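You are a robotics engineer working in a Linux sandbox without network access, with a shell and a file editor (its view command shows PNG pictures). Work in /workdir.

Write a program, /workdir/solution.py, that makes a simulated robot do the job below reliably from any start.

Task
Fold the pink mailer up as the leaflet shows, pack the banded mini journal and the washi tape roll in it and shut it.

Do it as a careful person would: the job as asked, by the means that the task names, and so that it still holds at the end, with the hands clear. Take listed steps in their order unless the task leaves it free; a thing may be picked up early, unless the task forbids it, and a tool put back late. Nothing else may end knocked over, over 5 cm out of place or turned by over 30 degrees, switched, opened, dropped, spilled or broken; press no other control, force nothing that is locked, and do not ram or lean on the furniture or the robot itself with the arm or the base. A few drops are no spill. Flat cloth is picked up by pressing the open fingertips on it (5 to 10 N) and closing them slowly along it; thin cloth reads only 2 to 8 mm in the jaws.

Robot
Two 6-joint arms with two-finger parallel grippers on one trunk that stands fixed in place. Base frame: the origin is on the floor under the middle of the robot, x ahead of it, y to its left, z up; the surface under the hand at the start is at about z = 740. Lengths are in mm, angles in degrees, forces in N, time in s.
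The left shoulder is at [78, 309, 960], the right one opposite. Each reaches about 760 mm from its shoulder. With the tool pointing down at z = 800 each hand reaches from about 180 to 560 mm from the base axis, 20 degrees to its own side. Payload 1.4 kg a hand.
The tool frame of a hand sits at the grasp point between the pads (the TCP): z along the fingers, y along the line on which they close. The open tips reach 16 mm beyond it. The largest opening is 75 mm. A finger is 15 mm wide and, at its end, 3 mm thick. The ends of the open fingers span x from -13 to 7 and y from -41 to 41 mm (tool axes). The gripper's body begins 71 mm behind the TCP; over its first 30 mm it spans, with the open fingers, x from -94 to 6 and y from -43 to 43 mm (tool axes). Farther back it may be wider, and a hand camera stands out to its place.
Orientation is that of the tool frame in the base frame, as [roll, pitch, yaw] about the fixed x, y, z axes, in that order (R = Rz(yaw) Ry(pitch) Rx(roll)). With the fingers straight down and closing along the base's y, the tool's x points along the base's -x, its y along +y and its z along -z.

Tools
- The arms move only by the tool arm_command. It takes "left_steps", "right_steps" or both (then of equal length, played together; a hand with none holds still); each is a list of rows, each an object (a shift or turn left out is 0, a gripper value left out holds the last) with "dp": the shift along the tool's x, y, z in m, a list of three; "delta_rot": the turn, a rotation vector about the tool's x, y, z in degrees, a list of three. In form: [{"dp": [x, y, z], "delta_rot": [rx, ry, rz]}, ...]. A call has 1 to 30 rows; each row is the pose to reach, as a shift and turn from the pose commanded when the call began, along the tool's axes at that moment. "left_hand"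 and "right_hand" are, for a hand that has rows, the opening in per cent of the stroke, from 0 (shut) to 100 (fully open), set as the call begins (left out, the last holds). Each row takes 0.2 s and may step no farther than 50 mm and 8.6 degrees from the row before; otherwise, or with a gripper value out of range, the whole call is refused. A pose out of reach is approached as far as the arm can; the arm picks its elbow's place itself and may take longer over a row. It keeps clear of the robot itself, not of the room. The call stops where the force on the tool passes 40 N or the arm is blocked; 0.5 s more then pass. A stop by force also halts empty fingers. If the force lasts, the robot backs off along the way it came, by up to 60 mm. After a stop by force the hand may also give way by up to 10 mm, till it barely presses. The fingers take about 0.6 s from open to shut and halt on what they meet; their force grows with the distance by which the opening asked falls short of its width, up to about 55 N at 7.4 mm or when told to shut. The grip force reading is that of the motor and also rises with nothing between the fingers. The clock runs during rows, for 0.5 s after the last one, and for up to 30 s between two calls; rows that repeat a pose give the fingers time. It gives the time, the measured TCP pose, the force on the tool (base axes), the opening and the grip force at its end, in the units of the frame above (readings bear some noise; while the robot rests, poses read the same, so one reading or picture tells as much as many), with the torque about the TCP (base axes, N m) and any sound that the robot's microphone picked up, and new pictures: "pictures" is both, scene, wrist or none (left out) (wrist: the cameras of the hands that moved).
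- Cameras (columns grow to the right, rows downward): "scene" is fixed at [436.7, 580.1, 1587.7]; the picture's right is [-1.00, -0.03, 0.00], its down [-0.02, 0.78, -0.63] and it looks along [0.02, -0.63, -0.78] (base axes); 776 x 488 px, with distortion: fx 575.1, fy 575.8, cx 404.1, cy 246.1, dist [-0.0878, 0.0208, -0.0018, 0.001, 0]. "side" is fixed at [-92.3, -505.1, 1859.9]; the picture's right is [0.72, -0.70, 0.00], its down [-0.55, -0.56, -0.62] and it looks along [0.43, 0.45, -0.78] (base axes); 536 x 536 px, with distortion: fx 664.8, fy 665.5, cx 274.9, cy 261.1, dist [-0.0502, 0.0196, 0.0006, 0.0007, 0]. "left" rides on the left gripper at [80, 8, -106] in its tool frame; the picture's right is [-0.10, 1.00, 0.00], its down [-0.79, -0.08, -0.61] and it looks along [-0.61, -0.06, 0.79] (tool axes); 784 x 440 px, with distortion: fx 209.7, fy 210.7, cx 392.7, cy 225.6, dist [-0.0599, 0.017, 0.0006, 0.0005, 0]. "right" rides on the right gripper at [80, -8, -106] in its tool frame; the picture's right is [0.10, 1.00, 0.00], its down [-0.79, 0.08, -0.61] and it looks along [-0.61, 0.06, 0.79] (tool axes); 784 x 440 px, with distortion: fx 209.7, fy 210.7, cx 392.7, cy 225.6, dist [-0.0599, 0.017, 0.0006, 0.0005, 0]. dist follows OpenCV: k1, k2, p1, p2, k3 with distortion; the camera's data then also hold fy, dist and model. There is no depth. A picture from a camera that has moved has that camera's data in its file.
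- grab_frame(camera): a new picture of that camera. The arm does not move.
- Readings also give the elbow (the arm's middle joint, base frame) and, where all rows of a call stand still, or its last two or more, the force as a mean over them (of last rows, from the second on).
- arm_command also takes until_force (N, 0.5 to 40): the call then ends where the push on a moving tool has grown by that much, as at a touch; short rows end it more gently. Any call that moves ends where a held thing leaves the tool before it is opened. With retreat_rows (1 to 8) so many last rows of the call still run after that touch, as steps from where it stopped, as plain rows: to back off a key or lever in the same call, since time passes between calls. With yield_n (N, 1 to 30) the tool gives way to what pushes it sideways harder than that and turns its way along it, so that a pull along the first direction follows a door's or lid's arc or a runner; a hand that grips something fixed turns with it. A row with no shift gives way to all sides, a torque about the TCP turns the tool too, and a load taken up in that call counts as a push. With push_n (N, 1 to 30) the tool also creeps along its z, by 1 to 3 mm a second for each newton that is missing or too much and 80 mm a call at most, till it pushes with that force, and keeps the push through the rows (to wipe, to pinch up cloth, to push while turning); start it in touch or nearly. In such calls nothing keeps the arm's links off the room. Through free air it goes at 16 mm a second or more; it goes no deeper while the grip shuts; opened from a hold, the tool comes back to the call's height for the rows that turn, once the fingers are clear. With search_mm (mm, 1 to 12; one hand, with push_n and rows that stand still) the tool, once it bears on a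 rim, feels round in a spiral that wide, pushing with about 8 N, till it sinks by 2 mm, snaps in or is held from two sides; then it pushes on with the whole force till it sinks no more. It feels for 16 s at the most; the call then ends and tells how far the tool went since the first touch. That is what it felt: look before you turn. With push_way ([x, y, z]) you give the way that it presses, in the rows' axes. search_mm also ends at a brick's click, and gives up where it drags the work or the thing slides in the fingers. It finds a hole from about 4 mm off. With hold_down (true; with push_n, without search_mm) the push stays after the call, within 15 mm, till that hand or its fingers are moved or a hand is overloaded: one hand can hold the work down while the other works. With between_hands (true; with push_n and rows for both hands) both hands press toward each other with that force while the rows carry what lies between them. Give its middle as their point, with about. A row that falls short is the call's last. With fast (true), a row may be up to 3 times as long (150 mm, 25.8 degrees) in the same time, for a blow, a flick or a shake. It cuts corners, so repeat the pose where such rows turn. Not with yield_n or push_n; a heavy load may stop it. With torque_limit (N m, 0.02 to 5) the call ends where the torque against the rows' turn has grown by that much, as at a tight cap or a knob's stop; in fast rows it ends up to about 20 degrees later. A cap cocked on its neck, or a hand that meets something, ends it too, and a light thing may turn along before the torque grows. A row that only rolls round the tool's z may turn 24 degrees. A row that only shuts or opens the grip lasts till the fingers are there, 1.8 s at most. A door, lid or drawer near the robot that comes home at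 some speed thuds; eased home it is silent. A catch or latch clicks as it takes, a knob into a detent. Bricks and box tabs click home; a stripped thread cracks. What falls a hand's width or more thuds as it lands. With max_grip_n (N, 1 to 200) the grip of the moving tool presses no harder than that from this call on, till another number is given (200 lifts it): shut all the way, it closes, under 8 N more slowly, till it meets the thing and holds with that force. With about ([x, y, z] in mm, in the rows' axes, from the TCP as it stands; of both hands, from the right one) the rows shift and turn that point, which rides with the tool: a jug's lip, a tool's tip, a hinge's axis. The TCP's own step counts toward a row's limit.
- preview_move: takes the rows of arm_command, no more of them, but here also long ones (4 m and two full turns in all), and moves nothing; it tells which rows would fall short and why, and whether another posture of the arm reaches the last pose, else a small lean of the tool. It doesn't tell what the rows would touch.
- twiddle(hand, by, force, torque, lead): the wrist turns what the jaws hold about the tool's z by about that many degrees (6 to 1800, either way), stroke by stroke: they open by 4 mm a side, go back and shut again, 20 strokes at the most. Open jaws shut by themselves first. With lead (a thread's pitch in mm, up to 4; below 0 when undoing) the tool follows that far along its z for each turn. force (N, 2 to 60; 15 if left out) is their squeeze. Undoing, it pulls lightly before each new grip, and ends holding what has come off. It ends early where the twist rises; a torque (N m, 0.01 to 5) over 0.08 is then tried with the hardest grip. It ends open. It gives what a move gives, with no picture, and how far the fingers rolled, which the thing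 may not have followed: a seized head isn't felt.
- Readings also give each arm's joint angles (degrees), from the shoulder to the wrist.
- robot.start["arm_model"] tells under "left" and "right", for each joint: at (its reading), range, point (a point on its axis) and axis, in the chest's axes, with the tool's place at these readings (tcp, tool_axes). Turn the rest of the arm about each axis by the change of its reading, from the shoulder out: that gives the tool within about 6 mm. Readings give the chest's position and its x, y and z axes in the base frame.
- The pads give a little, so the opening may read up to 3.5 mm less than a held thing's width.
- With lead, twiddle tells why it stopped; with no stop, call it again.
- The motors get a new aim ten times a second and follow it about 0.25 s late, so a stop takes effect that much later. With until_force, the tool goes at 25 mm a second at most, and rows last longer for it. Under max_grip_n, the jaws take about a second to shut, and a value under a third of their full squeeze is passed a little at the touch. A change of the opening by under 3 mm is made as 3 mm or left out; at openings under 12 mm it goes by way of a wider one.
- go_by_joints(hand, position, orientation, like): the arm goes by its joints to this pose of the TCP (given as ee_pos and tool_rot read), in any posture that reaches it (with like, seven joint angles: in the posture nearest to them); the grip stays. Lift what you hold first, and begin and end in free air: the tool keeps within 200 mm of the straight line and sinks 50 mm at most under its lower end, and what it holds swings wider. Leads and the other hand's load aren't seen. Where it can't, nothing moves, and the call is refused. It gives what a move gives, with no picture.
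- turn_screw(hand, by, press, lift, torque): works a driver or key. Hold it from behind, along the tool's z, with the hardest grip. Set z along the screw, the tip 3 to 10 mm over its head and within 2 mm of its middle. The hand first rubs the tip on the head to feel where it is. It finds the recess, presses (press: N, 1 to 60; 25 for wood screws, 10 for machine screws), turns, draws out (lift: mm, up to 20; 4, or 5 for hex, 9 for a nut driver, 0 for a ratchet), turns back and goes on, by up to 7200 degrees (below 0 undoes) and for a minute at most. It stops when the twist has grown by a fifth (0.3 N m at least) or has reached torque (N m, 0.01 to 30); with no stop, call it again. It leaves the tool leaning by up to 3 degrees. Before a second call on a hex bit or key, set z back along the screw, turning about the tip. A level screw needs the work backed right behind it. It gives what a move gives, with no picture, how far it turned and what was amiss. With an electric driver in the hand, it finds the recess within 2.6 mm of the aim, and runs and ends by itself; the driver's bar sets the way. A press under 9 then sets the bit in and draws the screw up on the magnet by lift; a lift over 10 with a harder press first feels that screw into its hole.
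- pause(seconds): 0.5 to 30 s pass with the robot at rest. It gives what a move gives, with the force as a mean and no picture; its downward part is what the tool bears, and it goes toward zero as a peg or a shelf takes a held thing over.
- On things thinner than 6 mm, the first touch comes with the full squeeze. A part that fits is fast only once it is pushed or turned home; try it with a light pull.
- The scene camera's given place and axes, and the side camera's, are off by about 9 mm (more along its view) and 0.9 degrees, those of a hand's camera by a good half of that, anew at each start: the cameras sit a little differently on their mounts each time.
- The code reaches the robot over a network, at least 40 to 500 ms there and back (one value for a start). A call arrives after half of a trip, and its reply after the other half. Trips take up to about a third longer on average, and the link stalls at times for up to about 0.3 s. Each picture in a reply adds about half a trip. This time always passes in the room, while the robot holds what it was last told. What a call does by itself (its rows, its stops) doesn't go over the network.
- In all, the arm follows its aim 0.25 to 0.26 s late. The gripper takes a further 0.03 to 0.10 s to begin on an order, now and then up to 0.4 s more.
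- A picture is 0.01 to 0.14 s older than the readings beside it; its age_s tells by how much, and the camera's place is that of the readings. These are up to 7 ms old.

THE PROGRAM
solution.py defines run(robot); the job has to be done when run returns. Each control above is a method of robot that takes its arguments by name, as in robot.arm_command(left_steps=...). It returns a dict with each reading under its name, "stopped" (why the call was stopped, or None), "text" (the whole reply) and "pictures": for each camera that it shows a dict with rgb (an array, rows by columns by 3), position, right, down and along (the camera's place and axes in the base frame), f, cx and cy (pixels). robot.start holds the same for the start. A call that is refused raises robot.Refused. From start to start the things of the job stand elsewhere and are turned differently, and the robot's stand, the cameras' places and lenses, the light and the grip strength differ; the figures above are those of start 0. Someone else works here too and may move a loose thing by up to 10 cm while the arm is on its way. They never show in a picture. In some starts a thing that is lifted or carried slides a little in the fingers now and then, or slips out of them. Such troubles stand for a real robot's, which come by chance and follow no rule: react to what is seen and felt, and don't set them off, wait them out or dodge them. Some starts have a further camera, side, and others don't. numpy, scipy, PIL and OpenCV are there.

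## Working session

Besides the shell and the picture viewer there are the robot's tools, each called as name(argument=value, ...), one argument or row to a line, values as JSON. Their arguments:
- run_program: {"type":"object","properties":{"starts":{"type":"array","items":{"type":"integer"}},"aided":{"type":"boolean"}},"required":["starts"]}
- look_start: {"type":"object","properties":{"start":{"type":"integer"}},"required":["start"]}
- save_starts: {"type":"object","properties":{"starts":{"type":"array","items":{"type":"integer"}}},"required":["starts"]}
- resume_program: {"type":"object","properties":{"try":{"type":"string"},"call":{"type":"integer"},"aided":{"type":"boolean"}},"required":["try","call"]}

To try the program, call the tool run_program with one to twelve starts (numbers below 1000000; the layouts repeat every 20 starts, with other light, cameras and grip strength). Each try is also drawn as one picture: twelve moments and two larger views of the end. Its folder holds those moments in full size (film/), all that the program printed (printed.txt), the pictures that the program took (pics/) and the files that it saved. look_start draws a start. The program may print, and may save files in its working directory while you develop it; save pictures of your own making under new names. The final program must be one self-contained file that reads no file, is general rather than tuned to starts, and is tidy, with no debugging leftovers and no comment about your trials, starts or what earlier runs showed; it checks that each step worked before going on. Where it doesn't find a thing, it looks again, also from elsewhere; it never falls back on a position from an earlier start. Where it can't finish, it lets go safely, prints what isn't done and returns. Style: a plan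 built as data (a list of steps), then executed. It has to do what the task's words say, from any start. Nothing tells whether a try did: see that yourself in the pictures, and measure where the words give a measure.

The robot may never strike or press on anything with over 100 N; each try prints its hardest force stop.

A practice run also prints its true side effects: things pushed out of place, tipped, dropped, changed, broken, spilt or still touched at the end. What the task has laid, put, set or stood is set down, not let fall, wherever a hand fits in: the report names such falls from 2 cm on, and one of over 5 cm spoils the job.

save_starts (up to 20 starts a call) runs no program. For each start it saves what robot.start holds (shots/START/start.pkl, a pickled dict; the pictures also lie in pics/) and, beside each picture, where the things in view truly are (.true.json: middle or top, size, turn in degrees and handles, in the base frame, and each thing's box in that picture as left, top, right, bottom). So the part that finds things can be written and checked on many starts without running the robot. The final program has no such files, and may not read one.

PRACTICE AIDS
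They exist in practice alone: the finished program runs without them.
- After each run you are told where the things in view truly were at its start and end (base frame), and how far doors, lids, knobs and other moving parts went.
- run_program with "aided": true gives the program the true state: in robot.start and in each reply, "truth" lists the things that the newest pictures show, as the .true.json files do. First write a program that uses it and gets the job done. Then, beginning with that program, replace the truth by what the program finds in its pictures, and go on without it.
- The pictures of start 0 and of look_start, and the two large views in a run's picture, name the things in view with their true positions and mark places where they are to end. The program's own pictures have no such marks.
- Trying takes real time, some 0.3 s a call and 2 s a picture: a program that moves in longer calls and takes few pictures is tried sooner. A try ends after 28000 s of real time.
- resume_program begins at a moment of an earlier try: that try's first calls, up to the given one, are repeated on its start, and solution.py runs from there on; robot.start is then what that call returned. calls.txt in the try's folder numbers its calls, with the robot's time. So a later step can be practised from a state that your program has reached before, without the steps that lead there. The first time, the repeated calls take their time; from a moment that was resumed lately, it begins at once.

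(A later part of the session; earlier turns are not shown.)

```bash
cd /workdir; sed -n 430,861p src/d_skills.py
```

```text
        self.reach(hand, back_off(ready, 35), width)
        self.go(hand, ready, speed=60)
        self.rig.settle(hand)
        free = arm.lag.copy()
        for rows in ([(55, 70, 14, 42, 20, 1, 20), (57, 70, 14, 42, 20, 1), (70, 70, 14, 42, 20, 1)],
                     [(80, 70, 14, 42, 20, 1), (86, 70, 16, 41, 20, 1)]):
            self.go(hand, *[flap.astride(*row)[0] for row in rows], speed=50)
            require(self.rig.learn_lag(hand, 0.5) < 16, 'the %s fingers are caught on the flap' % hand)
        self.peek('up', hand)  #dev
        for row in ((82, 20, 42, 26), (90, 32, 42, 32), (92, 48, 42, 37), (92, 64, 42, 40)):
            pose, width = flap.astride(89, *row, 1)
            self.go(hand, pose, speed=30, width=width, max_grip_n=200, dwell=2)
            self.rig.learn_lag(hand, 0.4)
        self.peek('over', hand)  #dev
        arm.lag = free
        self.go(hand, flap.jaws((-31, 11), 90, 33), width=33, speed=25, dwell=1)
        self.rig.learn_lag(hand, 0.6)
        self.box = self.box.folded({hand + ' outer': 90, hand + ' top': 76, hand + ' inner': 103, hand + ' front ear': 90, hand + ' back ear': 90})
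        self.go(hand, flap.jaws((-14.5, 16), 91, 22, pinch=2), width=22, speed=15, dwell=2)
        self.peek('w22', hand)  #dev
        arm.lag = free
        for attempt in range(3):
            if attempt:
                flap = SideFlap(self.box, hand)
                self.go(hand, flap.jaws((-16.5, 75), 90, 26, ahead=28), width=26, dwell=2)
                self.go(hand, flap.jaws((-16.5, 16), 90, 26), speed=50)
            self.seat_tab(hand, clicks)
            self.box = self.box.folded({hand + ' top': 93, hand + ' inner': 86, 'front': 88})
            self.look(hand)
            self.check_wall(hand, hand + ' inner' in locked(self.box), 'sprang back')
            self.press_wall(hand)
            if self.rig.clicks > clicks:
                return
        self.check_wall(hand, False, 'did not click home')

    def check_wall(self, hand, rolled, complaint):
        """A side wall that is not rolled in is expected to spring half open."""
        if not rolled:
            self.box = self.box.folded({hand + ' outer': 55, hand + ' top': 55, hand + ' inner': 55})
            raise Trouble('the %s wall %s' % (hand, complaint))

    def press_wall(self, hand):
        """Push a rolled wall all the way down from above."""
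        def finger(height):
            return SideFlap(self.box, hand).jaws((-3.5, height), 90, 0, ahead=15)[0]

        self.go(hand, finger(72), width=0, speed=40, dwell=3)
        self.rig.settle(hand, 1)
        self.go(hand, finger(58), self.bearing_down(hand, finger(59), 16.5), speed=14, dwell=3)
        self.peek('pressed', hand, all=['front', 'back', hand + ' outer', hand + ' top', hand + ' inner'])  #dev
        self.go(hand, finger(63), finger(90), speed=50)

    def seat_tab(self, hand, clicks):
        """Pinch the foot of a rolled wall over its slot and stroke it down; with no new click, once more in a lighter pinch."""
        flap, arm = SideFlap(self.box, hand), self.rig[hand]

        def pinch(height, force, pinch=0):
            return flap.jaws((-8, height), 91, 9, (0, -force), pinch=pinch)

        for widths in ((5, 11, 8), (12.5, 9)):
            for width in widths:
                self.go(hand, pinch(17, 2, 2), width=width, speed=15, dwell=3)
                print('  pinch', width, arm.width, self.rig.reply[hand + '_finger_force'])  #dev
            self.check_wall(hand, 7.5 < arm.width < 12, 'did not close on its ears')
            self.peek('shut', hand, all=[hand + ' outer', hand + ' top', hand + ' inner'])  #dev
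            self.go(hand, pinch(16, 6, 7), pinch(12, 13.5, 7), speed=15, dwell=3)
            self.peek('slid', hand, all=[hand + ' outer', hand + ' top', hand + ' inner'])  #dev
            self.go(hand, pinch(12, 2, 2), speed=30)
            if self.rig.clicks > clicks:
                break
        middle = apply(inv(flap.frame) @ arm.pose, TIP - [0, 0, 26])[1]
        self.box = Mailer(shift(*flap.frame[:3, 1] * (middle + 3.2)) @ self.box.frame, self.box.angles)
        flap = SideFlap(self.box, hand)
        self.go(hand, flap.jaws((-16.5, 14), 90, 26), width=26, speed=60, dwell=1)
        self.peek('open', hand)  #dev
        self.go(hand, flap.jaws((-16.5, 68), 90, 26, ahead=28), speed=50)

    def take_flap(self, hand):
        """Take a side flap by its inner wall."""
        if hand in self.grips:
            return
        if self.box.corners_of(hand + ' inner')[:, 2].max() > TABLE + 30:
            self.bite(hand, *flap_grip(hand), 30)
        else:
            self.scoop(hand)

    def crease_flap(self, hand):
        self.take_flap(hand)
        self.break_top(hand)

    def twist_wall(self, wall):
        """With an ear in the right hand, bend its wall far over; the left hand turns the rest of the mailer against it."""
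        ear, (before, lean, skew, stance, after) = 'right %s ear' % wall, TWISTS[wall]
        way = [self.stand(self.box, *place) for place in before]
        way[-1] = way[-1].toward(self.stand(self.box, *after[0]), max(0, self.box.angles[wall] / 86))
        if wall == 'back':
            self.bring(self.box.placed(*place_of(self.box.frame), 20))
        self.bring(*way)
        self.look()
        slip = np.linalg.norm(gap(self.grips['left'][1], flap_grip('left')[1])[3:])
        print('  slip %.1f' % slip)  #dev
        require(slip < 9, 'the mailer slid in the fingers')
        self.bite('right', *ear_grip('right', wall, lean), 55, skew)
        self.bring(self.box.folded({wall: 160, ear: -8}).placed(*stance))
        self.peek('twisted', 'right')  #dev
        self.rig.wait(22)
        self.bring(*[self.stand(self.box.folded({wall: 86, ear: 0}), *place) for place in after])
        self.let_go('right')

    def prepare_wall(self, hand):
        creased = self.box.angles[hand + ' top'] > 32
        self.take_flap(hand)
        if not creased:
            self.break_top(hand)
        self.lift_wall(hand)

    def roll_right_wall(self):
        self.right_front()
        self.roll_wall('right')

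    def take_front(self, hand):
        self.bite(hand, *FRONT_GRIP, 34)

    def fetch(self, *place):
        """Unless the mailer is at this place, slide it there by its front wall, or by its lid if that is in the hand."""
        off = gap(self.box.frame, self.stand(self.box, *place).frame)
        if np.linalg.norm(off[:2]) < 25 and abs(off[5]) < 7 or self.box.angles['lid'] > 30:
            return
        if 'left' not in self.grips or self.grips['left'][0] != 'lid':
            self.change_hold((Job.take_front, 'left'))
        self.park('right')
        self.bring(self.stand(self.box, *place), press=-1)
        self.look()
        self.rig.learn_lag('left')
        self.bring(self.stand(self.box, *place), press=-1)
        self.rig['left'].lag *= 0.3
        self.bring(self.box, press=4)

    def lean_lid(self, hand):
        """Push the lid back a little, so that its wing is out of a side flap's way."""
        def finger(angle, off, force=0):
            P = self.box.folded({'lid': angle}).panel('lid')
            turn = rot(z=place_of(self.box.frame)[2]) @ leaning(hand, 31, 40, -52)
            return pushing(tip_at(apply(P, (68 * SIDE[hand], 85, off)), turn), P[:3, 2] * -force)

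        rest = self.box.angles['lid']
        self.reach(hand, finger(rest, 25)[0], 0)
        self.go(hand, finger(rest, 8), finger(-12, 3, 1), speed=50)
        self.rig.learn_lag(hand, 0.6)
        self.go(hand, finger(-18, 3, 1), speed=30, dwell=5)
        self.peek('leant', hand, all=['back', 'lid'])  #dev
        self.go(hand, finger(rest, 25), speed=50)
        self.box = self.box.folded({'lid': -5})
        self.look(hand)
        require(self.box.angles['back'] + self.box.angles['lid'] < 94, 'the lid still leans over the floor')

    def seek_item(self, name, views, middle, span):
        """How clearly the views show an item near middle, and the frame under it."""
        found, off_mailer = [], self.obstacles([])
        for face, base in product(ITEMS[name].faces, (4, 0)):
            score, frame = PATTERNS[face].seek(views, 16 + base, middle, span, self.box)
            if (self.room(frame[:3, 3], ['board']) < 0) == (base > 0) and off_mailer(frame[:3, 3]) > 18:
                found.append((score, shift(z=base) @ frame))
        return max(found, key=lambda row: row[0], default=(0, frame))

    def grasp(self, name, frame):
        """The pose in which the right hand takes an item most easily."""
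        item, things = ITEMS[name], self.obstacles(['leaflet'])

        def pose(turn, lean, skew):
            return frame @ rot(z=turn) @ tip_at((0, -item.offset, 4), leaning('right', skew, lean))

        def ease(way):
            poses = [shift(z=z) @ pose(*way) for z in (0, 45)]
            q = inverse('right', np.array(poses))[0]
            room = self.rig.clearance('right', q, things)[:, [0, 2, 3]].min()
            return min(8, leeway('right', poses)) + min(10, room) / 3 - abs(way[1] - 29) / 10 - abs(way[2]) / 4 - abs(q[0, 5]) / 100

        return pose(*max(product(item.turns, (36, 29, 22, 15), item.skews), key=ease))

    def pick(self, name):
        item = ITEMS[name]
        middle = self.fixtures['board'][:2, 3]
        frame = self.spot(name, lambda views: self.seek_item(name, views, middle, 200), middle, 90)
        for _ in range(4):
            self.reach('right', shift(z=45) @ self.grasp(name, frame), STROKE)
            self.go('right', self.rig['right'].aim)
            score, seen = self.seek_item(name, self.eyes.views(), frame[:2, 3], 30)
            print('  hover', round(score, 2), place_of(seen))  #dev
            require(score > 0.6, 'the %s is no longer there' % name)
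            T, frame = self.grasp(name, seen), seen
            if np.linalg.norm(gap(shift(z=45) @ T, self.rig['right'].aim)) < 25:
                break
        self.go('right', shift(z=45) @ T, shift(z=20) @ T, speed=70)
        self.rig.settle('right', 1)
        self.go('right', T, speed=25)
        self.go('right', T, width=0, max_grip_n=item.squeeze, dwell=7)
        print('  gripped', name, self.rig['right'].width)  #dev
        self.taken = T
        self.check_item(name)
        self.go('right', shift(z=35) @ T, speed=70)
        self.check_item(name)

    def pack(self, name):
        """Set an item down on the floor; it is carried low, and the hand leans to the front, away from the lid."""
        hand, item, arm = 'right', ITEMS[name], self.rig['right']

        def over(height, x=item.place):
            return self.level() @ tip_at((x, -19 - height / 20, CARD + 4 + height), leaning(hand, 0, 29))

        def carry(*poses, speed):
            self.check_item(name)
            require(self.go(hand, *poses, speed=speed), 'the arm was stopped with the %s in its hand' % name)
            self.check_item(name)

        if self.packed(name):
            return
        self.pick(name)
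        self.approach(hand, lambda: over(40, 162))
        carry(over(40, 155), over(74, 140), over(74), over(45), speed=100)
        self.rig.settle(hand)
        carry(over(12), speed=50)
        self.rig.settle(hand, 1)
        carry(over(-1), over(-1), speed=14)
        self.peek('down', hand)  #dev
        self.taken = None
        self.go(hand, over(0), width=item.width + 7, dwell=3)
        self.go(hand, over(75), shift(z=15) @ back_off(over(75), 30), speed=60)
        require(self.packed(name), 'the %s is not to be seen in the mailer' % name)

    def check_item(self, name):
        require(abs(self.rig['right'].width - ITEMS[name].width) < 3.5, 'the %s is not fast in the hand' % name)

    def packed(self, name):
        """Whether the item is seen to lie in the mailer."""
        grid = apply(self.level(), np.mgrid[-72:73:2, -44:45:2, 19:20][..., 0].transpose(1, 2, 0))
        area = 4 * np.sum(evidence(self.eyes.views(), ITEMS[name].colour, grid, self.box, inside=True) > 0)
        print('  packed?', name, area)  #dev
        return area > ITEMS[name].area

    def pin_contents(self, hand, *turn):
        self.pin(hand, (-12, -10, CARD + 16), leaning(hand, *turn), 15)

    def fold_wing(self, hand, goal=158):
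        """Sweep a wing round, nearly onto the lid, with the shut fingers; the upright lid comes along a little."""
        s, name, arm, rest = SIDE[hand], hand + ' wing', self.rig[hand], self.box.angles['lid']

        def finger(angle, radius=40, force=0):
            C = self.box.folded({'lid': np.interp(angle, (-25, 40, 70, 120), (rest, 12, 11, 3)) if force or angle < 0 else 3}).hinge(name)
            turn = rot(z=place_of(self.box.frame)[2]) @ leaning(hand, *[np.interp(angle, (0, 80, 155), row) for row in WING_SWEEPS[hand]])
            point = apply(C, polar(-s * 48, radius, angle) - polar(0, 5, angle + 90))
            return pushing(self.swung(hand, tip_at(point, turn) @ shift(x=4)), C[:3, :3] @ polar(0, force, angle + 90))

        self.approach(hand, lambda: self.swung(hand, back_off(finger(-25, 45)[0], 25)), 0)
        self.go(hand, finger(-25, 45), speed=60)
        self.rig.settle(hand, 2)
        free = arm.lag.copy()
        for angle in (0, 20, 40, 55, 70, 88, 110, 135, goal - 10, goal):
            self.go(hand, finger(angle, force=2), speed=60)
            self.peek('wing %d' % angle, hand, 'scene side', all=['back', 'lid', name])  #dev
            require(self.rig.learn_lag(hand, 0.6) < 20, 'the %s is caught' % name)
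        self.rig.wait(22)
        arm.lag = free
        self.go(hand, *[finger(a) for a in (135, 115, 95, 75)], finger(65, 50), back_off(finger(65, 55)[0], 40), speed=70)
        self.box = self.box.folded({name: 90, 'lid': 3})

    def bend_tuck(self, hand, goal=122):
        """Bend the tuck flap in the jaws as far as the wrist turns, and then on with one finger."""
        (name, grip), arm = TUCK_GRIP, self.rig[hand]

        def finger(angle, width, force):
            P = self.box.folded({'lid': 2, name: angle}).panel(name)
            turn = self.box.hinge(name) @ upright(np.interp(angle, (80, 130), (74, 66)), 40, 1)
            turn[:3, 3] = 0
            drag = (60 - force * (32 + 100 * cos(angle))) / (100 * sin(angle)) if force else 0
            return pushing(tip_at(apply(P, (35, 32, -1.5)), turn, -width / 2), P[:3, :3] @ (0, drag, force), TIP - [0, width / 2, 0])

        if self.box.angles['lid'] > 18:
            return self.crimp_tuck(hand)
        self.bite(hand, name, grip, 40, min(18, 70 - self.box.angles[name]), 32)
        for angle, force in ((25, 4), (50, 3.5), (78, 2.5)):
            self.box = self.box.folded({name: max(angle, self.box.angles[name])})
            T = self.box.panel(name) @ grip
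            self.go(hand, pushing(T, self.box.panel('lid')[:3, 2] * -force, apply(inv(T), self.box.panel(name)[:3, 3])), speed=50)
            self.peek('tuck', hand)  #dev
        self.grips.pop(hand)
        for angle, width, force in ((80, 3, 4), (84, 9, 6), (90, 16, 6), (98, 26, 5.5), (goal, 28, 5)):
            self.go(hand, finger(angle, width, force), width=width, speed=40)
            self.peek('tuck %d' % angle, hand, all=['lid', 'flap'])  #dev
        self.insist(hand, self.box.folded({name: goal}).panel(name)[:3, 2])
        self.peek('bent', hand, all=['lid', 'flap'])  #dev
        self.rig.wait(4)
        self.go(hand, finger(90, 28, 3), finger(60, 28, 0), back_off(finger(52, 28, 0)[0], 50), speed=50)
        self.box = self.box.folded({name: 70})

    def crimp_tuck(self, hand):
        """Bend the tuck flap of a half shut lid anew, between a fingertip on the lid and a pad against the flap's edge."""
        def jaws(lid, flap, up=0, width=None):
            rear = on_lid('lid', 78, lid)
            _, y, z = rear - on_lid('flap', 51.5, lid, flap)
            width = width or np.sqrt(y * y + z * z - 13 ** 2)
            turn = upright(90 + np.degrees(np.arctan2(z, y) + np.arcsin(13 / np.hypot(y, z))), 46, 1)
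            return self.level() @ shift(z=up) @ tip_at(rear, turn, -width / 2), width

        self.approach(hand, lambda: jaws(self.box.angles['lid'], self.box.angles['flap'], 32, STROKE)[0], STROKE)
        lid, flap = self.box.angles['lid'], self.box.angles['flap']
        self.go(hand, jaws(lid, flap, 8, STROKE)[0], speed=40)
        self.rig.settle(hand, 1)
        self.go(hand, jaws(max(lid, 50), flap, 0, STROKE)[0], speed=30, dwell=1)
        self.peek('lean', hand, all=['lid', 'flap'])  #dev
        for angles in ((52, max(flap, 58)), (50, 72), (46, 86), (40, 100), (34, 112), (28, 124), (24, 134)):
            pose, width = jaws(*angles)
            self.go(hand, pose, width=width, max_grip_n=20, speed=30, dwell=2)
            self.peek('crimp %s %.0f' % (angles, width), hand, all=['lid', 'flap'])  #dev
        self.rig.wait(10)
        self.go(hand, jaws(36, 85, 0, STROKE)[0], width=STROKE, max_grip_n=200, speed=40, dwell=1)
        self.go(hand, jaws(36, 85, 40, STROKE)[0], speed=50)
        self.box = self.box.folded({'lid': 40, 'flap': 76})
        self.look(hand)

    def shut_lid(self, hand):
        """With a fingertip on the tuck flap and one on the lid, lead the flap in behind the front wall and press the lid down."""
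        if self.box.angles['lid'] > 18 and self.box.angles['flap'] < 66:
            self.crimp_tuck(hand)
        arm = self.rig[hand]

        def jaws(point, tilt, across, force):
            return pushing(self.level() @ tip_at(point, upright(90 + tilt, 46, 1), across), self.level()[:3, :3] @ force, TIP + [0, across, 0])

        def astride(lid, flap, off=0):
            """The fingers balance both creases. A lid that has been shut before is slack, and the mailer then gives way a little."""
            rest = self.box.angles
            slack, lid = rest['lid'] > 18, max(lid, rest['lid'] + 4 * (not off))
            on_flap = 0 if off else min(5, 1 + (flap - rest['flap']) / 10)
            behind = 0 if off else np.interp(flap, (96, 114), (0, 2.5 if slack else 5.5))
            tilt = max(-12, lid + flap / 2 - 90)
            width = (35 * sin(flap) + FACE * (1 - cos(flap))) / cos(lid - tilt) + np.clip((118 - flap) / 3, 1, 8)
            point = on_lid('flap', 35, lid, flap) + polar(0, off, lid + flap) + (0, 5 * (slack and flap > 110), 0)
            return jaws(point, tilt, width / 2, -polar(0, on_flap, lid + flap) - polar(0, behind, lid)), width

        def on_top(lid, tilt, width, force, off=0):
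            return jaws(on_lid('lid', 67, lid) + (0, 0, off), tilt, -width / 2, down(force))

        def ready(off=8):
            return astride(-90, self.box.angles['flap'], off)

        self.approach(hand, lambda: shift(z=20) @ ready()[0][0], ready()[1])
        self.go(hand, ready()[0], speed=40)
        self.rig.settle(hand, 1)
        free = arm.lag.copy()
        for row in ((0, 72), (8, 84), (10, 96), (14, 106), (22, 114), (33, 119), (44, 120), (54, 120), (62, 120), (70, 119)):
            if row[1] > self.box.angles['flap']:
                pose, width = astride(*row)
                self.go(hand, pose, width=width, max_grip_n=200, speed=35)
                self.peek('tuck %s' % (row,), hand, all=['lid', 'flap'])  #dev
                self.rig.learn_lag(hand, 0.5)
        arm.lag = (free + arm.lag) / 2
        for row in ((71, 30, 44, 3.5), (75, 12, 56, 4.5), (84, 0, 62, 5)):
            self.go(hand, on_top(*row), width=row[2], speed=25)
            self.peek('down %d' % row[0], hand, all=['lid', 'flap'])  #dev
        arm.lag = free
        self.go(hand, on_top(92, 0, 62, 10), speed=14, dwell=2)
        self.peek('down', hand, all=['lid', 'flap'])  #dev
        self.rig.wait(20)
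        self.box = self.box.folded({'lid': 90, 'flap': 90})
        self.go(hand, on_top(90, 0, 62, 0), on_top(90, 0, 62, 0, 50), speed=40)
        self.peek('shut', hand, all=['lid', 'flap'])  #dev

    def press_lid(self, hand):
        """Press the lid home near its front edge."""
        self.pin(hand, (10, -28, WALL + CARD), leaning(hand, 60, 30), 12)
        self.rig.wait(15)
        proud = apply(inv(self.level()) @ self.rig[hand].pose, TIP)[2] - WALL - CARD
        print('  proud %.1f' % proud)  #dev
        self.unpin(hand)
        self.box = self.box.folded({'lid': 90, 'flap': 90})
        require(proud < 7, 'something keeps the lid from shutting')

    def wait_clear(self):
        self.rig.wait(20)

    def change_hold(self, hold):
        """End the present hold, park the free hands and take up the new one."""
        old, self.hold = self.hold, hold
        if old and old[1] in self.grips:
            self.let_go(old[1])
        elif old and old[1] in self.pins:
            self.unpin(old[1])
        for hand in HANDS:
            if hand not in self.grips and not (hold and hand == hold[1]):
                self.park(hand)
        if hold:
            if old:
                self.look()
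            hold[0](self, *hold[1:])

    def withdraw(self, hand):
        """Stop pressing, open the jaws a little if they hold something, and draw the fingers out."""
        arm = self.rig[hand]
        arm.lag, T = 0.3 * arm.lag, arm.pose
        if hand not in self.grips and self.clear(hand):
            return
        self.go(hand, T, speed=60)
        self.go(hand, T, width=min(STROKE, arm.width + 15 * (arm.width > 1)), max_grip_n=200, dwell=2)
        self.draw_back(hand)
        self.grips.pop(hand, None)
        self.pins.discard(hand)

    def regroup(self):
        """After trouble: put down what is held, take both hands away and look."""
        if self.taken is not None and self.rig['right'].width > 10:
            self.reach('right', shift(z=35) @ self.taken)
            self.go('right', shift(z=10) @ self.taken, speed=60)
            self.go('right', self.taken, speed=14)
            self.withdraw('right')
        self.taken = None
        for hand in [hand for hand in self.grips if self.rig[hand].width <= 1 or hand == 'right']:
            self.withdraw(hand)
        if self.grips:
            with suppress(Trouble):
                self.look()
            place = place_of(self.box.frame) if self.pins or self.grips['left'][0] != 'left inner' else (368, 205, -93)
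            with suppress(Trouble):
                self.bring(self.stand(self.box, *place), speed=60)
        for hand in sorted(HANDS, key=lambda hand: hand in self.pins):
            self.withdraw(hand)
        self.hold = None
        if self.eyes.calibrated:
            with suppress(Trouble):
                self.look()
            self.change_hold(None)
            self.look()
```

```bash
cd /workdir; cat src/d1_bench.py src/e_plan.py src/c2_eyes.py
```

```text
# ---------------------------------------------------------------- looking and getting about

TRAIL = 100
FIXTURES = {'board': (shift(), np.array([[-50, -90, -50], [50, 90, 20]])),
            'leaflet': (rot(x=LEAFLET_SLOPE), np.array([[-210, -5, -120], [210, 300, 0]]))}


def back_off(T, distance):
    return T @ shift(z=-distance)


def down(force):
    return np.array([0, 0, -force])


class Bench:
    """The robot, and what it knows of the table before it."""

    def __init__(self, robot):
        self.rig = Rig(robot)
        self.eyes = Eyes(self.rig)
        self.box = self.seen = Mailer(np.eye(4))
        self.fixtures, self.grips, self.pins = {}, {}, set()
        self.hold = self.taken = None

    def level(self):
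        return on_table(*place_of(self.box.frame))

    def room(self, points, names=FIXTURES):
        """How far points are from the order board with its items, and from the leaflet."""
        room = np.full(np.shape(points)[:-1], 500.0)
        for name in set(names) & set(self.fixtures):
            room = np.minimum(room, off_block(apply(inv(self.fixtures[name] @ FIXTURES[name][0]), points), FIXTURES[name][1]))
        return room

    def obstacles(self, names=FIXTURES):
        """A function that tells how far points are from the mailer and from these fixtures."""
        card = cKDTree(self.box.dots())
        return lambda points: np.minimum(card.query(points)[0], self.room(points, names))

    def reach(self, hand, pose, width=None):
        self.rig.travel(hand, pose, self.obstacles(), width)

    def approach(self, hand, pose, width=None):
        """Reach a pose that depends on the mailer and look from there, till the mailer is where it was thought to be."""
        for _ in range(3):
            aimed = pose()
            self.reach(hand, aimed, width)
            self.look(hand)
            if np.linalg.norm(gap(aimed, pose())) < 20:
                return
            if not self.clear(hand):
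                self.draw_back(hand)
                self.look(hand)
        raise Trouble('the mailer does not stay in place')

    def clear(self, hand):
        return self.rig.clearance(hand, [inverse(hand, self.rig[hand].pose)[0]], self.obstacles()).min() > 10

    def draw_back(self, hand):
        T = self.rig[hand].pose
        way = [back_off(T, 45), shift(z=35) @ back_off(T, 45)]
        self.go(hand, *[pose if leeway(hand, [pose]) > 0 else shift(z=20) @ T for pose in way], speed=60)

    def swung(self, hand, T):
        """The pose turned about the vertical through the fingertips by as little as brings it well within reach."""
        tip, angles = shift(*apply(T, TIP)), np.arange(-14, 15)
        poses = np.array([tip @ rot(z=angle) @ inv(tip) @ T for angle in angles])
        return poses[np.argmax(np.minimum(leeways(hand, poses), 8) - np.abs(angles) / 4)]

    def go(self, hand, *waypoints, **options):
        return self.rig.move({hand: list(waypoints)}, **options)

    def park(self, hand, distance=190):
        """Wait beside the mailer, with the camera on it."""
        y = np.clip(self.box.frame[1, 3] - SIDE[hand] * distance, -330, 470)
        self.reach(hand, tip_at((np.interp(y, (380, 470), (355, 300)), y, TABLE + 150), rot(x=10 * SIDE[hand]) @ DOWN))

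    def look(self, hand=None):
        """See how the mailer stands and is folded; the camera of the hand that is to work on it counts most."""
        views = self.eyes.views(trusted=hand)
        aloft = (self.rig[hand].pose for hand, (name, _) in self.grips.items() if name not in ('lid', 'front'))
        box = follow(self.box, self.seen, views, next(aloft, None), [name for name, _ in self.grips.values()])
        require(support(box, views) > 0.58, 'the mailer does not look as it should')
        self.box = self.seen = box
        self.grips = {hand: (name, inv(self.box.panel(name)) @ self.rig[hand].pose) for hand, (name, _) in self.grips.items()}

    def spot(self, name, seek, middle, step):
        """The frame of a thing that seek(views) finds near middle; if need be the right hand looks from further places."""
        earlier = []
        for x, y in middle + step * np.array([(0, 0), (1, 0), (-1, 0), (0, -1), (0, 1)]):
            lean = np.interp(x, (300, 600), (0, 30))
            self.reach('right', tip_at((np.clip(x - 10 - 3.3 * lean, 270, 480), y, TABLE + 150), rot(y=-lean) @ DOWN), STROKE)
            self.go('right', self.rig['right'].aim)
            earlier += self.eyes.views(['right'])
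            score, frame = seek(earlier + self.eyes.views(self.eyes.fixed))
            print('  spot', name, round(score, 2), place_of(frame))  #dev
            if score > 0.7:
                return frame
        raise Trouble('the %s is not to be seen' % name)

    def stand(self, box, x, y, *stance):
        """The mailer at a stance, or as much to the left of it as keeps it off the order board."""
        for aside in range(0, 31, 5):
            placed = box.placed(x, y + aside, *stance)
            if self.room(placed.dots(), ['board']).min() > 8:
                break
        return placed

    def lookouts(self, hand, count=8):
        """Unlike poses from which a hand's camera sees most of the flat mailer, in a short round."""
        chance, rim, middle, poses = np.random.default_rng(0), self.box.corners(), 100 - 100 * SIDE[hand], []
        for _ in range(3000):
            point = chance.uniform((280, middle - 160, TABLE + 60), (440, middle + 160, TABLE + 150))
            T = tip_at(point, rot(z=-90) @ leaning(hand, *chance.uniform((0, 0, -130), (120, 55, 60))))
            x, y, z = apply(inv(T @ self.eyes.given[hand]), rim).T
            seen = (np.abs(x) < 1.8 * z) & (np.abs(y) < z) & ((np.abs(x) > 0.55 * z) | (y < 0))
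            if seen.mean() > 0.6:
                balls = apply(T, hand_shape(STROKE)[:, :3])
                if balls[:, 2].min() > TABLE + 55 and self.room(balls, ['leaflet']).min() > 60 and leeway(hand, [T]) > 9:
                    poses.append(T)
        require(len(poses) >= count, 'the %s hand cannot get a view of the mailer' % hand)
        q, chosen = np.vstack([self.rig[hand].q, inverse(hand, np.array(poses))[0]]), [0]
        apart = np.linalg.norm(q[:, None] - q, axis=2)
        for _ in range(count):
            chosen.append(apart[chosen].min(0).argmax())
        for k in range(count):
            chosen[k + 1:] = sorted(chosen[k + 1:], key=apart[chosen[k]].__getitem__)
        return [poses[k - 1] for k in chosen[1:]]

    def find_leaflet(self, views):
        """The leaflet stands behind the mailer and faces the robot."""
        score, frame = PATTERNS['leaflet'].seek(views, 0, (660, 150), 200, self.box)
        print('  leaflet', round(score, 2), place_of(frame))  #dev
        if score > 0.4:
            self.fixtures['leaflet'] = frame

    def survey(self):
        """Find the flat mailer and the leaflet, and calibrate the arms and cameras on the mailer."""
        eyes = self.eyes
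        eyes.reset()
        views = eyes.views()
        self.box = fit(find(self.box, views), views, flat_doubt(15, 5), (24, 16, 8, 4))[0]
        require(sum(eyes.sight(name, view, self.box) for name, view in zip([*eyes.fixed, *HANDS], views)) >= 2, 'the flat mailer is not to be seen')
        self.find_leaflet(views)
        for hand in HANDS[::-1]:
            self.box = eyes.calibrate(self.box)
            self.park(OTHER[hand], 400)
            for pose in self.lookouts(hand):
                with suppress(Trouble):
                    self.reach(hand, pose, STROKE)
                self.go(hand, self.rig[hand].aim)
                names = [hand] + [name for name in eyes.fixed if not eyes.sighted(name)]
                if any([eyes.sight(name, eyes.view(name), self.box) for name in names]):
                    self.box = eyes.calibrate(self.box)
                    print('  sight', hand, len(eyes.sightings), np.abs(eyes.miss).max().round(1))  #dev
                else:  #dev
                    print('  NO sight', hand)  #dev
            require(eyes.sighted(hand) >= 5, 'the %s camera saw too little of the mailer' % hand)
        eyes.fixed = {name: pose for name, pose in eyes.fixed.items() if eyes.sighted(name)}
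        require(eyes.fixed, 'no fixed camera shows the mailer')
        self.park('left', 400)
        self.fixtures['board'] = self.spot('order board', lambda views: PATTERNS['board'].seek(views, 4, (400, -150), 260, self.box), (410, -210), 110)
        views = eyes.views()
        require(max(support(self.box, [view]) for view in views) > 0.6, 'the mailer was moved while it was being measured')
        self.seen, eyes.calibrated = self.box, True
        self.find_leaflet(views)


# ---------------------------------------------------------------- the plan
# A step's place is how the mailer is brought to where the hands can work on it, and its hold how one hand keeps it
# there. Place, hold and action are each a method of Job with its arguments. folds are the least angles that the
# creases must be seen to have afterwards.

Step = namedtuple('Step', 'title place hold action folds')

LINED_UP = Job.line_up,
ON_THE_LEFT = Job.fetch, 378, 205, -89
IN_THE_MIDDLE = Job.fetch, 405, 92, -88

BY_FLAP = Job.take_flap, 'left'
BY_LID = Job.steady_back, 'left', 378, 200, -88
FLAT_ON_TABLE = Job.pin_floor, 'right', *SCOOP_PIN
LEFT_ON_FLOOR = Job.pin_floor, 'left', -30, -21, 45
RIGHT_ON_FLOOR = Job.pin_floor, 'right', 33, -15, 57, 37
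LEFT_ON_WALL = Job.pin_wall, 'left'
LEFT_ON_CONTENTS = Job.pin_contents, 'left', 68, 30, 31
RIGHT_ON_CONTENTS = Job.pin_contents, 'right', 80, 41, 29

PLAN = [
    Step('find the mailer', None, None, (Job.survey,), {}),
    Step('lift a side flap to carry it by', LINED_UP, FLAT_ON_TABLE, (Job.crease_flap, 'left'), {'left top': 32}),
    Step('fold up the back wall', None, BY_FLAP, (Job.twist_wall, 'back'), {'back': 58}),
    Step('fold up the front wall', None, BY_FLAP, (Job.twist_wall, 'front'), {'front': 66}),
    Step('fold in the right back ear', ON_THE_LEFT, LEFT_ON_FLOOR, (Job.poke_ear, 'right', 'back'), {'right back ear': 68}),
    Step('fold in the right front ear', ON_THE_LEFT, LEFT_ON_FLOOR, (Job.poke_ear, 'right', 'front'), {'right front ear': 68}),
    Step('crease the right side wall', ON_THE_LEFT, LEFT_ON_FLOOR, (Job.prepare_wall, 'right'), {'right top': 30, 'right outer': 10}),
    Step('stand the right side wall', ON_THE_LEFT, LEFT_ON_FLOOR, (Job.stand_wall, 'right'), {'right outer': 36}),
    Step('roll the right inner wall in', None, BY_LID, (Job.roll_right_wall,), {'right outer': 85, 'right inner': 80}),
    Step('lean the lid back', IN_THE_MIDDLE, RIGHT_ON_FLOOR, (Job.lean_lid, 'left'), {}),
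    Step('fold in the left back ear', IN_THE_MIDDLE, RIGHT_ON_FLOOR, (Job.poke_ear, 'left', 'back'), {'left back ear': 68}),
    Step('fold in the left front ear', IN_THE_MIDDLE, RIGHT_ON_FLOOR, (Job.poke_ear, 'left', 'front'), {'left front ear': 68}),
    Step('crease the left side wall', IN_THE_MIDDLE, RIGHT_ON_FLOOR, (Job.prepare_wall, 'left'), {'left outer': 10}),
    Step('stand the left side wall', IN_THE_MIDDLE, RIGHT_ON_FLOOR, (Job.stand_wall, 'left'), {'left outer': 36}),
    Step('roll the left inner wall in', IN_THE_MIDDLE, RIGHT_ON_FLOOR, (Job.roll_wall, 'left'), {'left outer': 85, 'left inner': 80}),
    Step('pack the washi tape', IN_THE_MIDDLE, None, (Job.pack, 'tape'), {}),
    Step('pack the journal', IN_THE_MIDDLE, None, (Job.pack, 'journal'), {}),
    Step('fold the left lid wing', IN_THE_MIDDLE, RIGHT_ON_CONTENTS, (Job.fold_wing, 'left'), {'left wing': 80}),
    Step('fold the right lid wing', IN_THE_MIDDLE, LEFT_ON_CONTENTS, (Job.fold_wing, 'right'), {'right wing': 80}),
    Step('fold the tuck flap', IN_THE_MIDDLE, LEFT_ON_WALL, (Job.bend_tuck, 'right'), {'flap': 52}),
    Step('shut the lid', IN_THE_MIDDLE, LEFT_ON_WALL, (Job.shut_lid, 'right'), {'lid': 74}),
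    Step('press the lid home', None, None, (Job.press_lid, 'right'), {'lid': 84}),
    Step('see that it stays shut', None, None, (Job.wait_clear,), {'lid': 84}),
]
ATTEMPTS = 4


def shortfall(job, step):
    """The creases that are not folded as far as the step asks."""
    return [name for name, least in step.folds.items() if job.box.angles[name] < least]


def perform(job, step):
    if step.place:
        step.place[0](job, *step.place[1:])
    if step.hold != job.hold:
        job.change_hold(step.hold)
    step.action[0](job, *step.action[1:])
    job.look()
    require(not shortfall(job, step), 'not folded far enough: ' + ', '.join(shortfall(job, step)))


def execute(job, plan):
    """Do the steps in turn. After trouble, go back to any whose folds have sprung open. Gives the steps that are not done."""
    waiting, troubles, upset, mishaps = list(plan), Counter(), False, (Trouble, job.rig.robot.Refused)
    while waiting and max(troubles.values(), default=0) < ATTEMPTS:
        try:
            if upset:
                job.regroup()
                job.mark('regrouped')  #dev
                recent = plan[max(0, plan.index(waiting[0]) - 4):-1]
                waiting = [step for step in recent if (shortfall(job, step) if step.folds else step in waiting)] + plan[-1:]
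            upset = False
            job.step = waiting[0].title  #dev
            perform(job, waiting[0])
            job.mark(waiting[0].title)  #dev
            del waiting[0]
        except mishaps as trouble:
            print('%s: %s' % (waiting[0].title, trouble))
            job.mark('TROUBLE ' + waiting[0].title); job.troubles.append(waiting[0].title)  #dev
            troubles[waiting[0].title] += 1
            upset = True
    if upset:
        with suppress(*mishaps):
            job.regroup()
    return waiting


def run(robot):
    undone = execute(Job(robot), PLAN)
    print('Not done: ' + '; '.join(step.title for step in undone) if undone else 'The mailer is folded, packed and shut.')


# ---------------------------------------------------------------- the cameras

ARM_DOUBT = np.array([12, 6, 6, 0.7, 1, 0.7, 1, 1, 1, 3, 1.5, 2.5, 4, 4, 6, 0.5, 0.5, 0.5])
TRUNK = np.array([(x, y, 860, 50) for x in (0, 60, 125) for y in range(-360, 361, 45)] + [(0, 0, z, 45) for z in range(900, 1500, 50)])


def spread(distance, angle):
    return np.diag(np.square([distance] * 3 + [angle] * 3))


class Eyes:
    """Takes pictures, and learns from pictures of the flat mailer where the cameras and the arms truly are."""

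    def __init__(self, rig):
        self.rig = rig
        self.given = {name: given_pose(picture) for name, picture in rig.reply['pictures'].items()}
        for hand in HANDS:
            self.given[hand] = inv(rig[hand].reading) @ self.given[hand]
        self.reset()

    def reset(self):
        self.fixed = {name: pose for name, pose in self.given.items() if name not in HANDS}
        self.sightings, self.whites, self.calibrated = [], {}, False

    def doubt(self, name, trusted):
        if not self.calibrated:
            return spread(10, 3) if name in HANDS else spread(8, 0.7)
        return spread(0.6, 0.2) if name == trusted else spread(2, 0.4) if name in HANDS else spread(1.5, 0.08)

    def robot_balls(self):
        balls = [TRUNK]
        for hand, arm in self.rig.arms.items():
            q = inverse(hand, arm.pose)[0]
            base, _, elbow = forward(hand, q)[1][:3]
            balls += [arm_shape(hand, q, arm.width), np.c_[np.linspace(base, elbow, 8), [48] * 8]]
        return np.vstack(balls)

    def place(self, name, q, push=np.zeros(6)):
        return self.rig[name].place(q, push) @ self.rig[name].mount @ self.given[name]

    def view(self, name, trusted=None, picture=None):
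        picture = picture or self.rig.robot.grab_frame(camera=name)['pictures'][name]
        pose = self.place(name, self.rig[name].q, self.rig[name].push) if name in HANDS else self.fixed[name]
        balls = self.robot_balls()
        balls = balls[np.linalg.norm(balls[:, :3] - pose[:3, 3], axis=1) > balls[:, 3] + 25]
        white = np.median(self.whites[name], 0) if self.calibrated else None
        view = View(picture, pose, self.doubt(name, trusted), balls + (0, 0, 0, 6), white)
        if not self.calibrated:
            self.whites.setdefault(name, []).append(view.white)
        return view

    def views(self, names=None, trusted=None):
        return [self.view(name, trusted) for name in names or [*self.fixed, *HANDS]]

    def sighted(self, name):
        return sum(name == other for other, *_ in self.sightings)

    def sight(self, name, view, box):
        """Note where a camera is, seen from the flat mailer. False if its picture doesn't show that well."""
        _, doubt = fit(box, [view], flat_doubt(1e-3, 1e-3), (20, 12, 8, 4, 3))
        expected, seen = view.support(box)
        if seen < max(60, 0.7 * expected):
            return False
        weights = np.linalg.cholesky(inv(doubt[-6:, -6:] + spread(0.4, 0.1))).T
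        self.sightings.append((name, self.rig[name].q if name in HANDS else None, inv(box.frame) @ view.pose, weights))
        return True

    def calibrate(self, box):
        """Explain all sightings by the errors of the arms and the place of the mailer, which is given back."""
        def misses(x):
            for k, hand in enumerate(HANDS):
                self.rig[hand].calibrate(x[3 + 18 * k:][:18] * ARM_DOUBT)
            frame, rows = on_table(*x[:3]), [x[3:]]
            for name, q, pose, weights in self.sightings:
                if name in HANDS:
                    rows.append(weights @ gap(self.place(name, q), frame @ pose))
                else:
                    rows.append(gap(self.given[name], frame @ pose) / np.repeat([8, 0.7], 3))
            return np.concatenate(rows)

        x = np.concatenate([place_of(box.frame)] + [self.rig[hand].errors / ARM_DOUBT for hand in HANDS])
        miss, step, trust = misses(x), 0, 1
        J = np.array([misses(x + 0.01 * way) - miss for way in np.eye(len(x))]).T * 100
        for _ in range(10):
            step = -np.linalg.solve(J.T * trust @ J, J.T * trust @ miss)
            trust = 1 / np.hypot(1, (miss + J @ step) / 2)
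        x = x + step
        self.miss = misses(x)[36:]  #dev
        misses(x)
        self.fixed.update({name: on_table(*x[:3]) @ pose for name, _, pose, _ in self.sightings if name not in HANDS})
        for arm in self.rig.arms.values():
            arm.aim = arm.pose
        return Mailer(on_table(*x[:3]))
```

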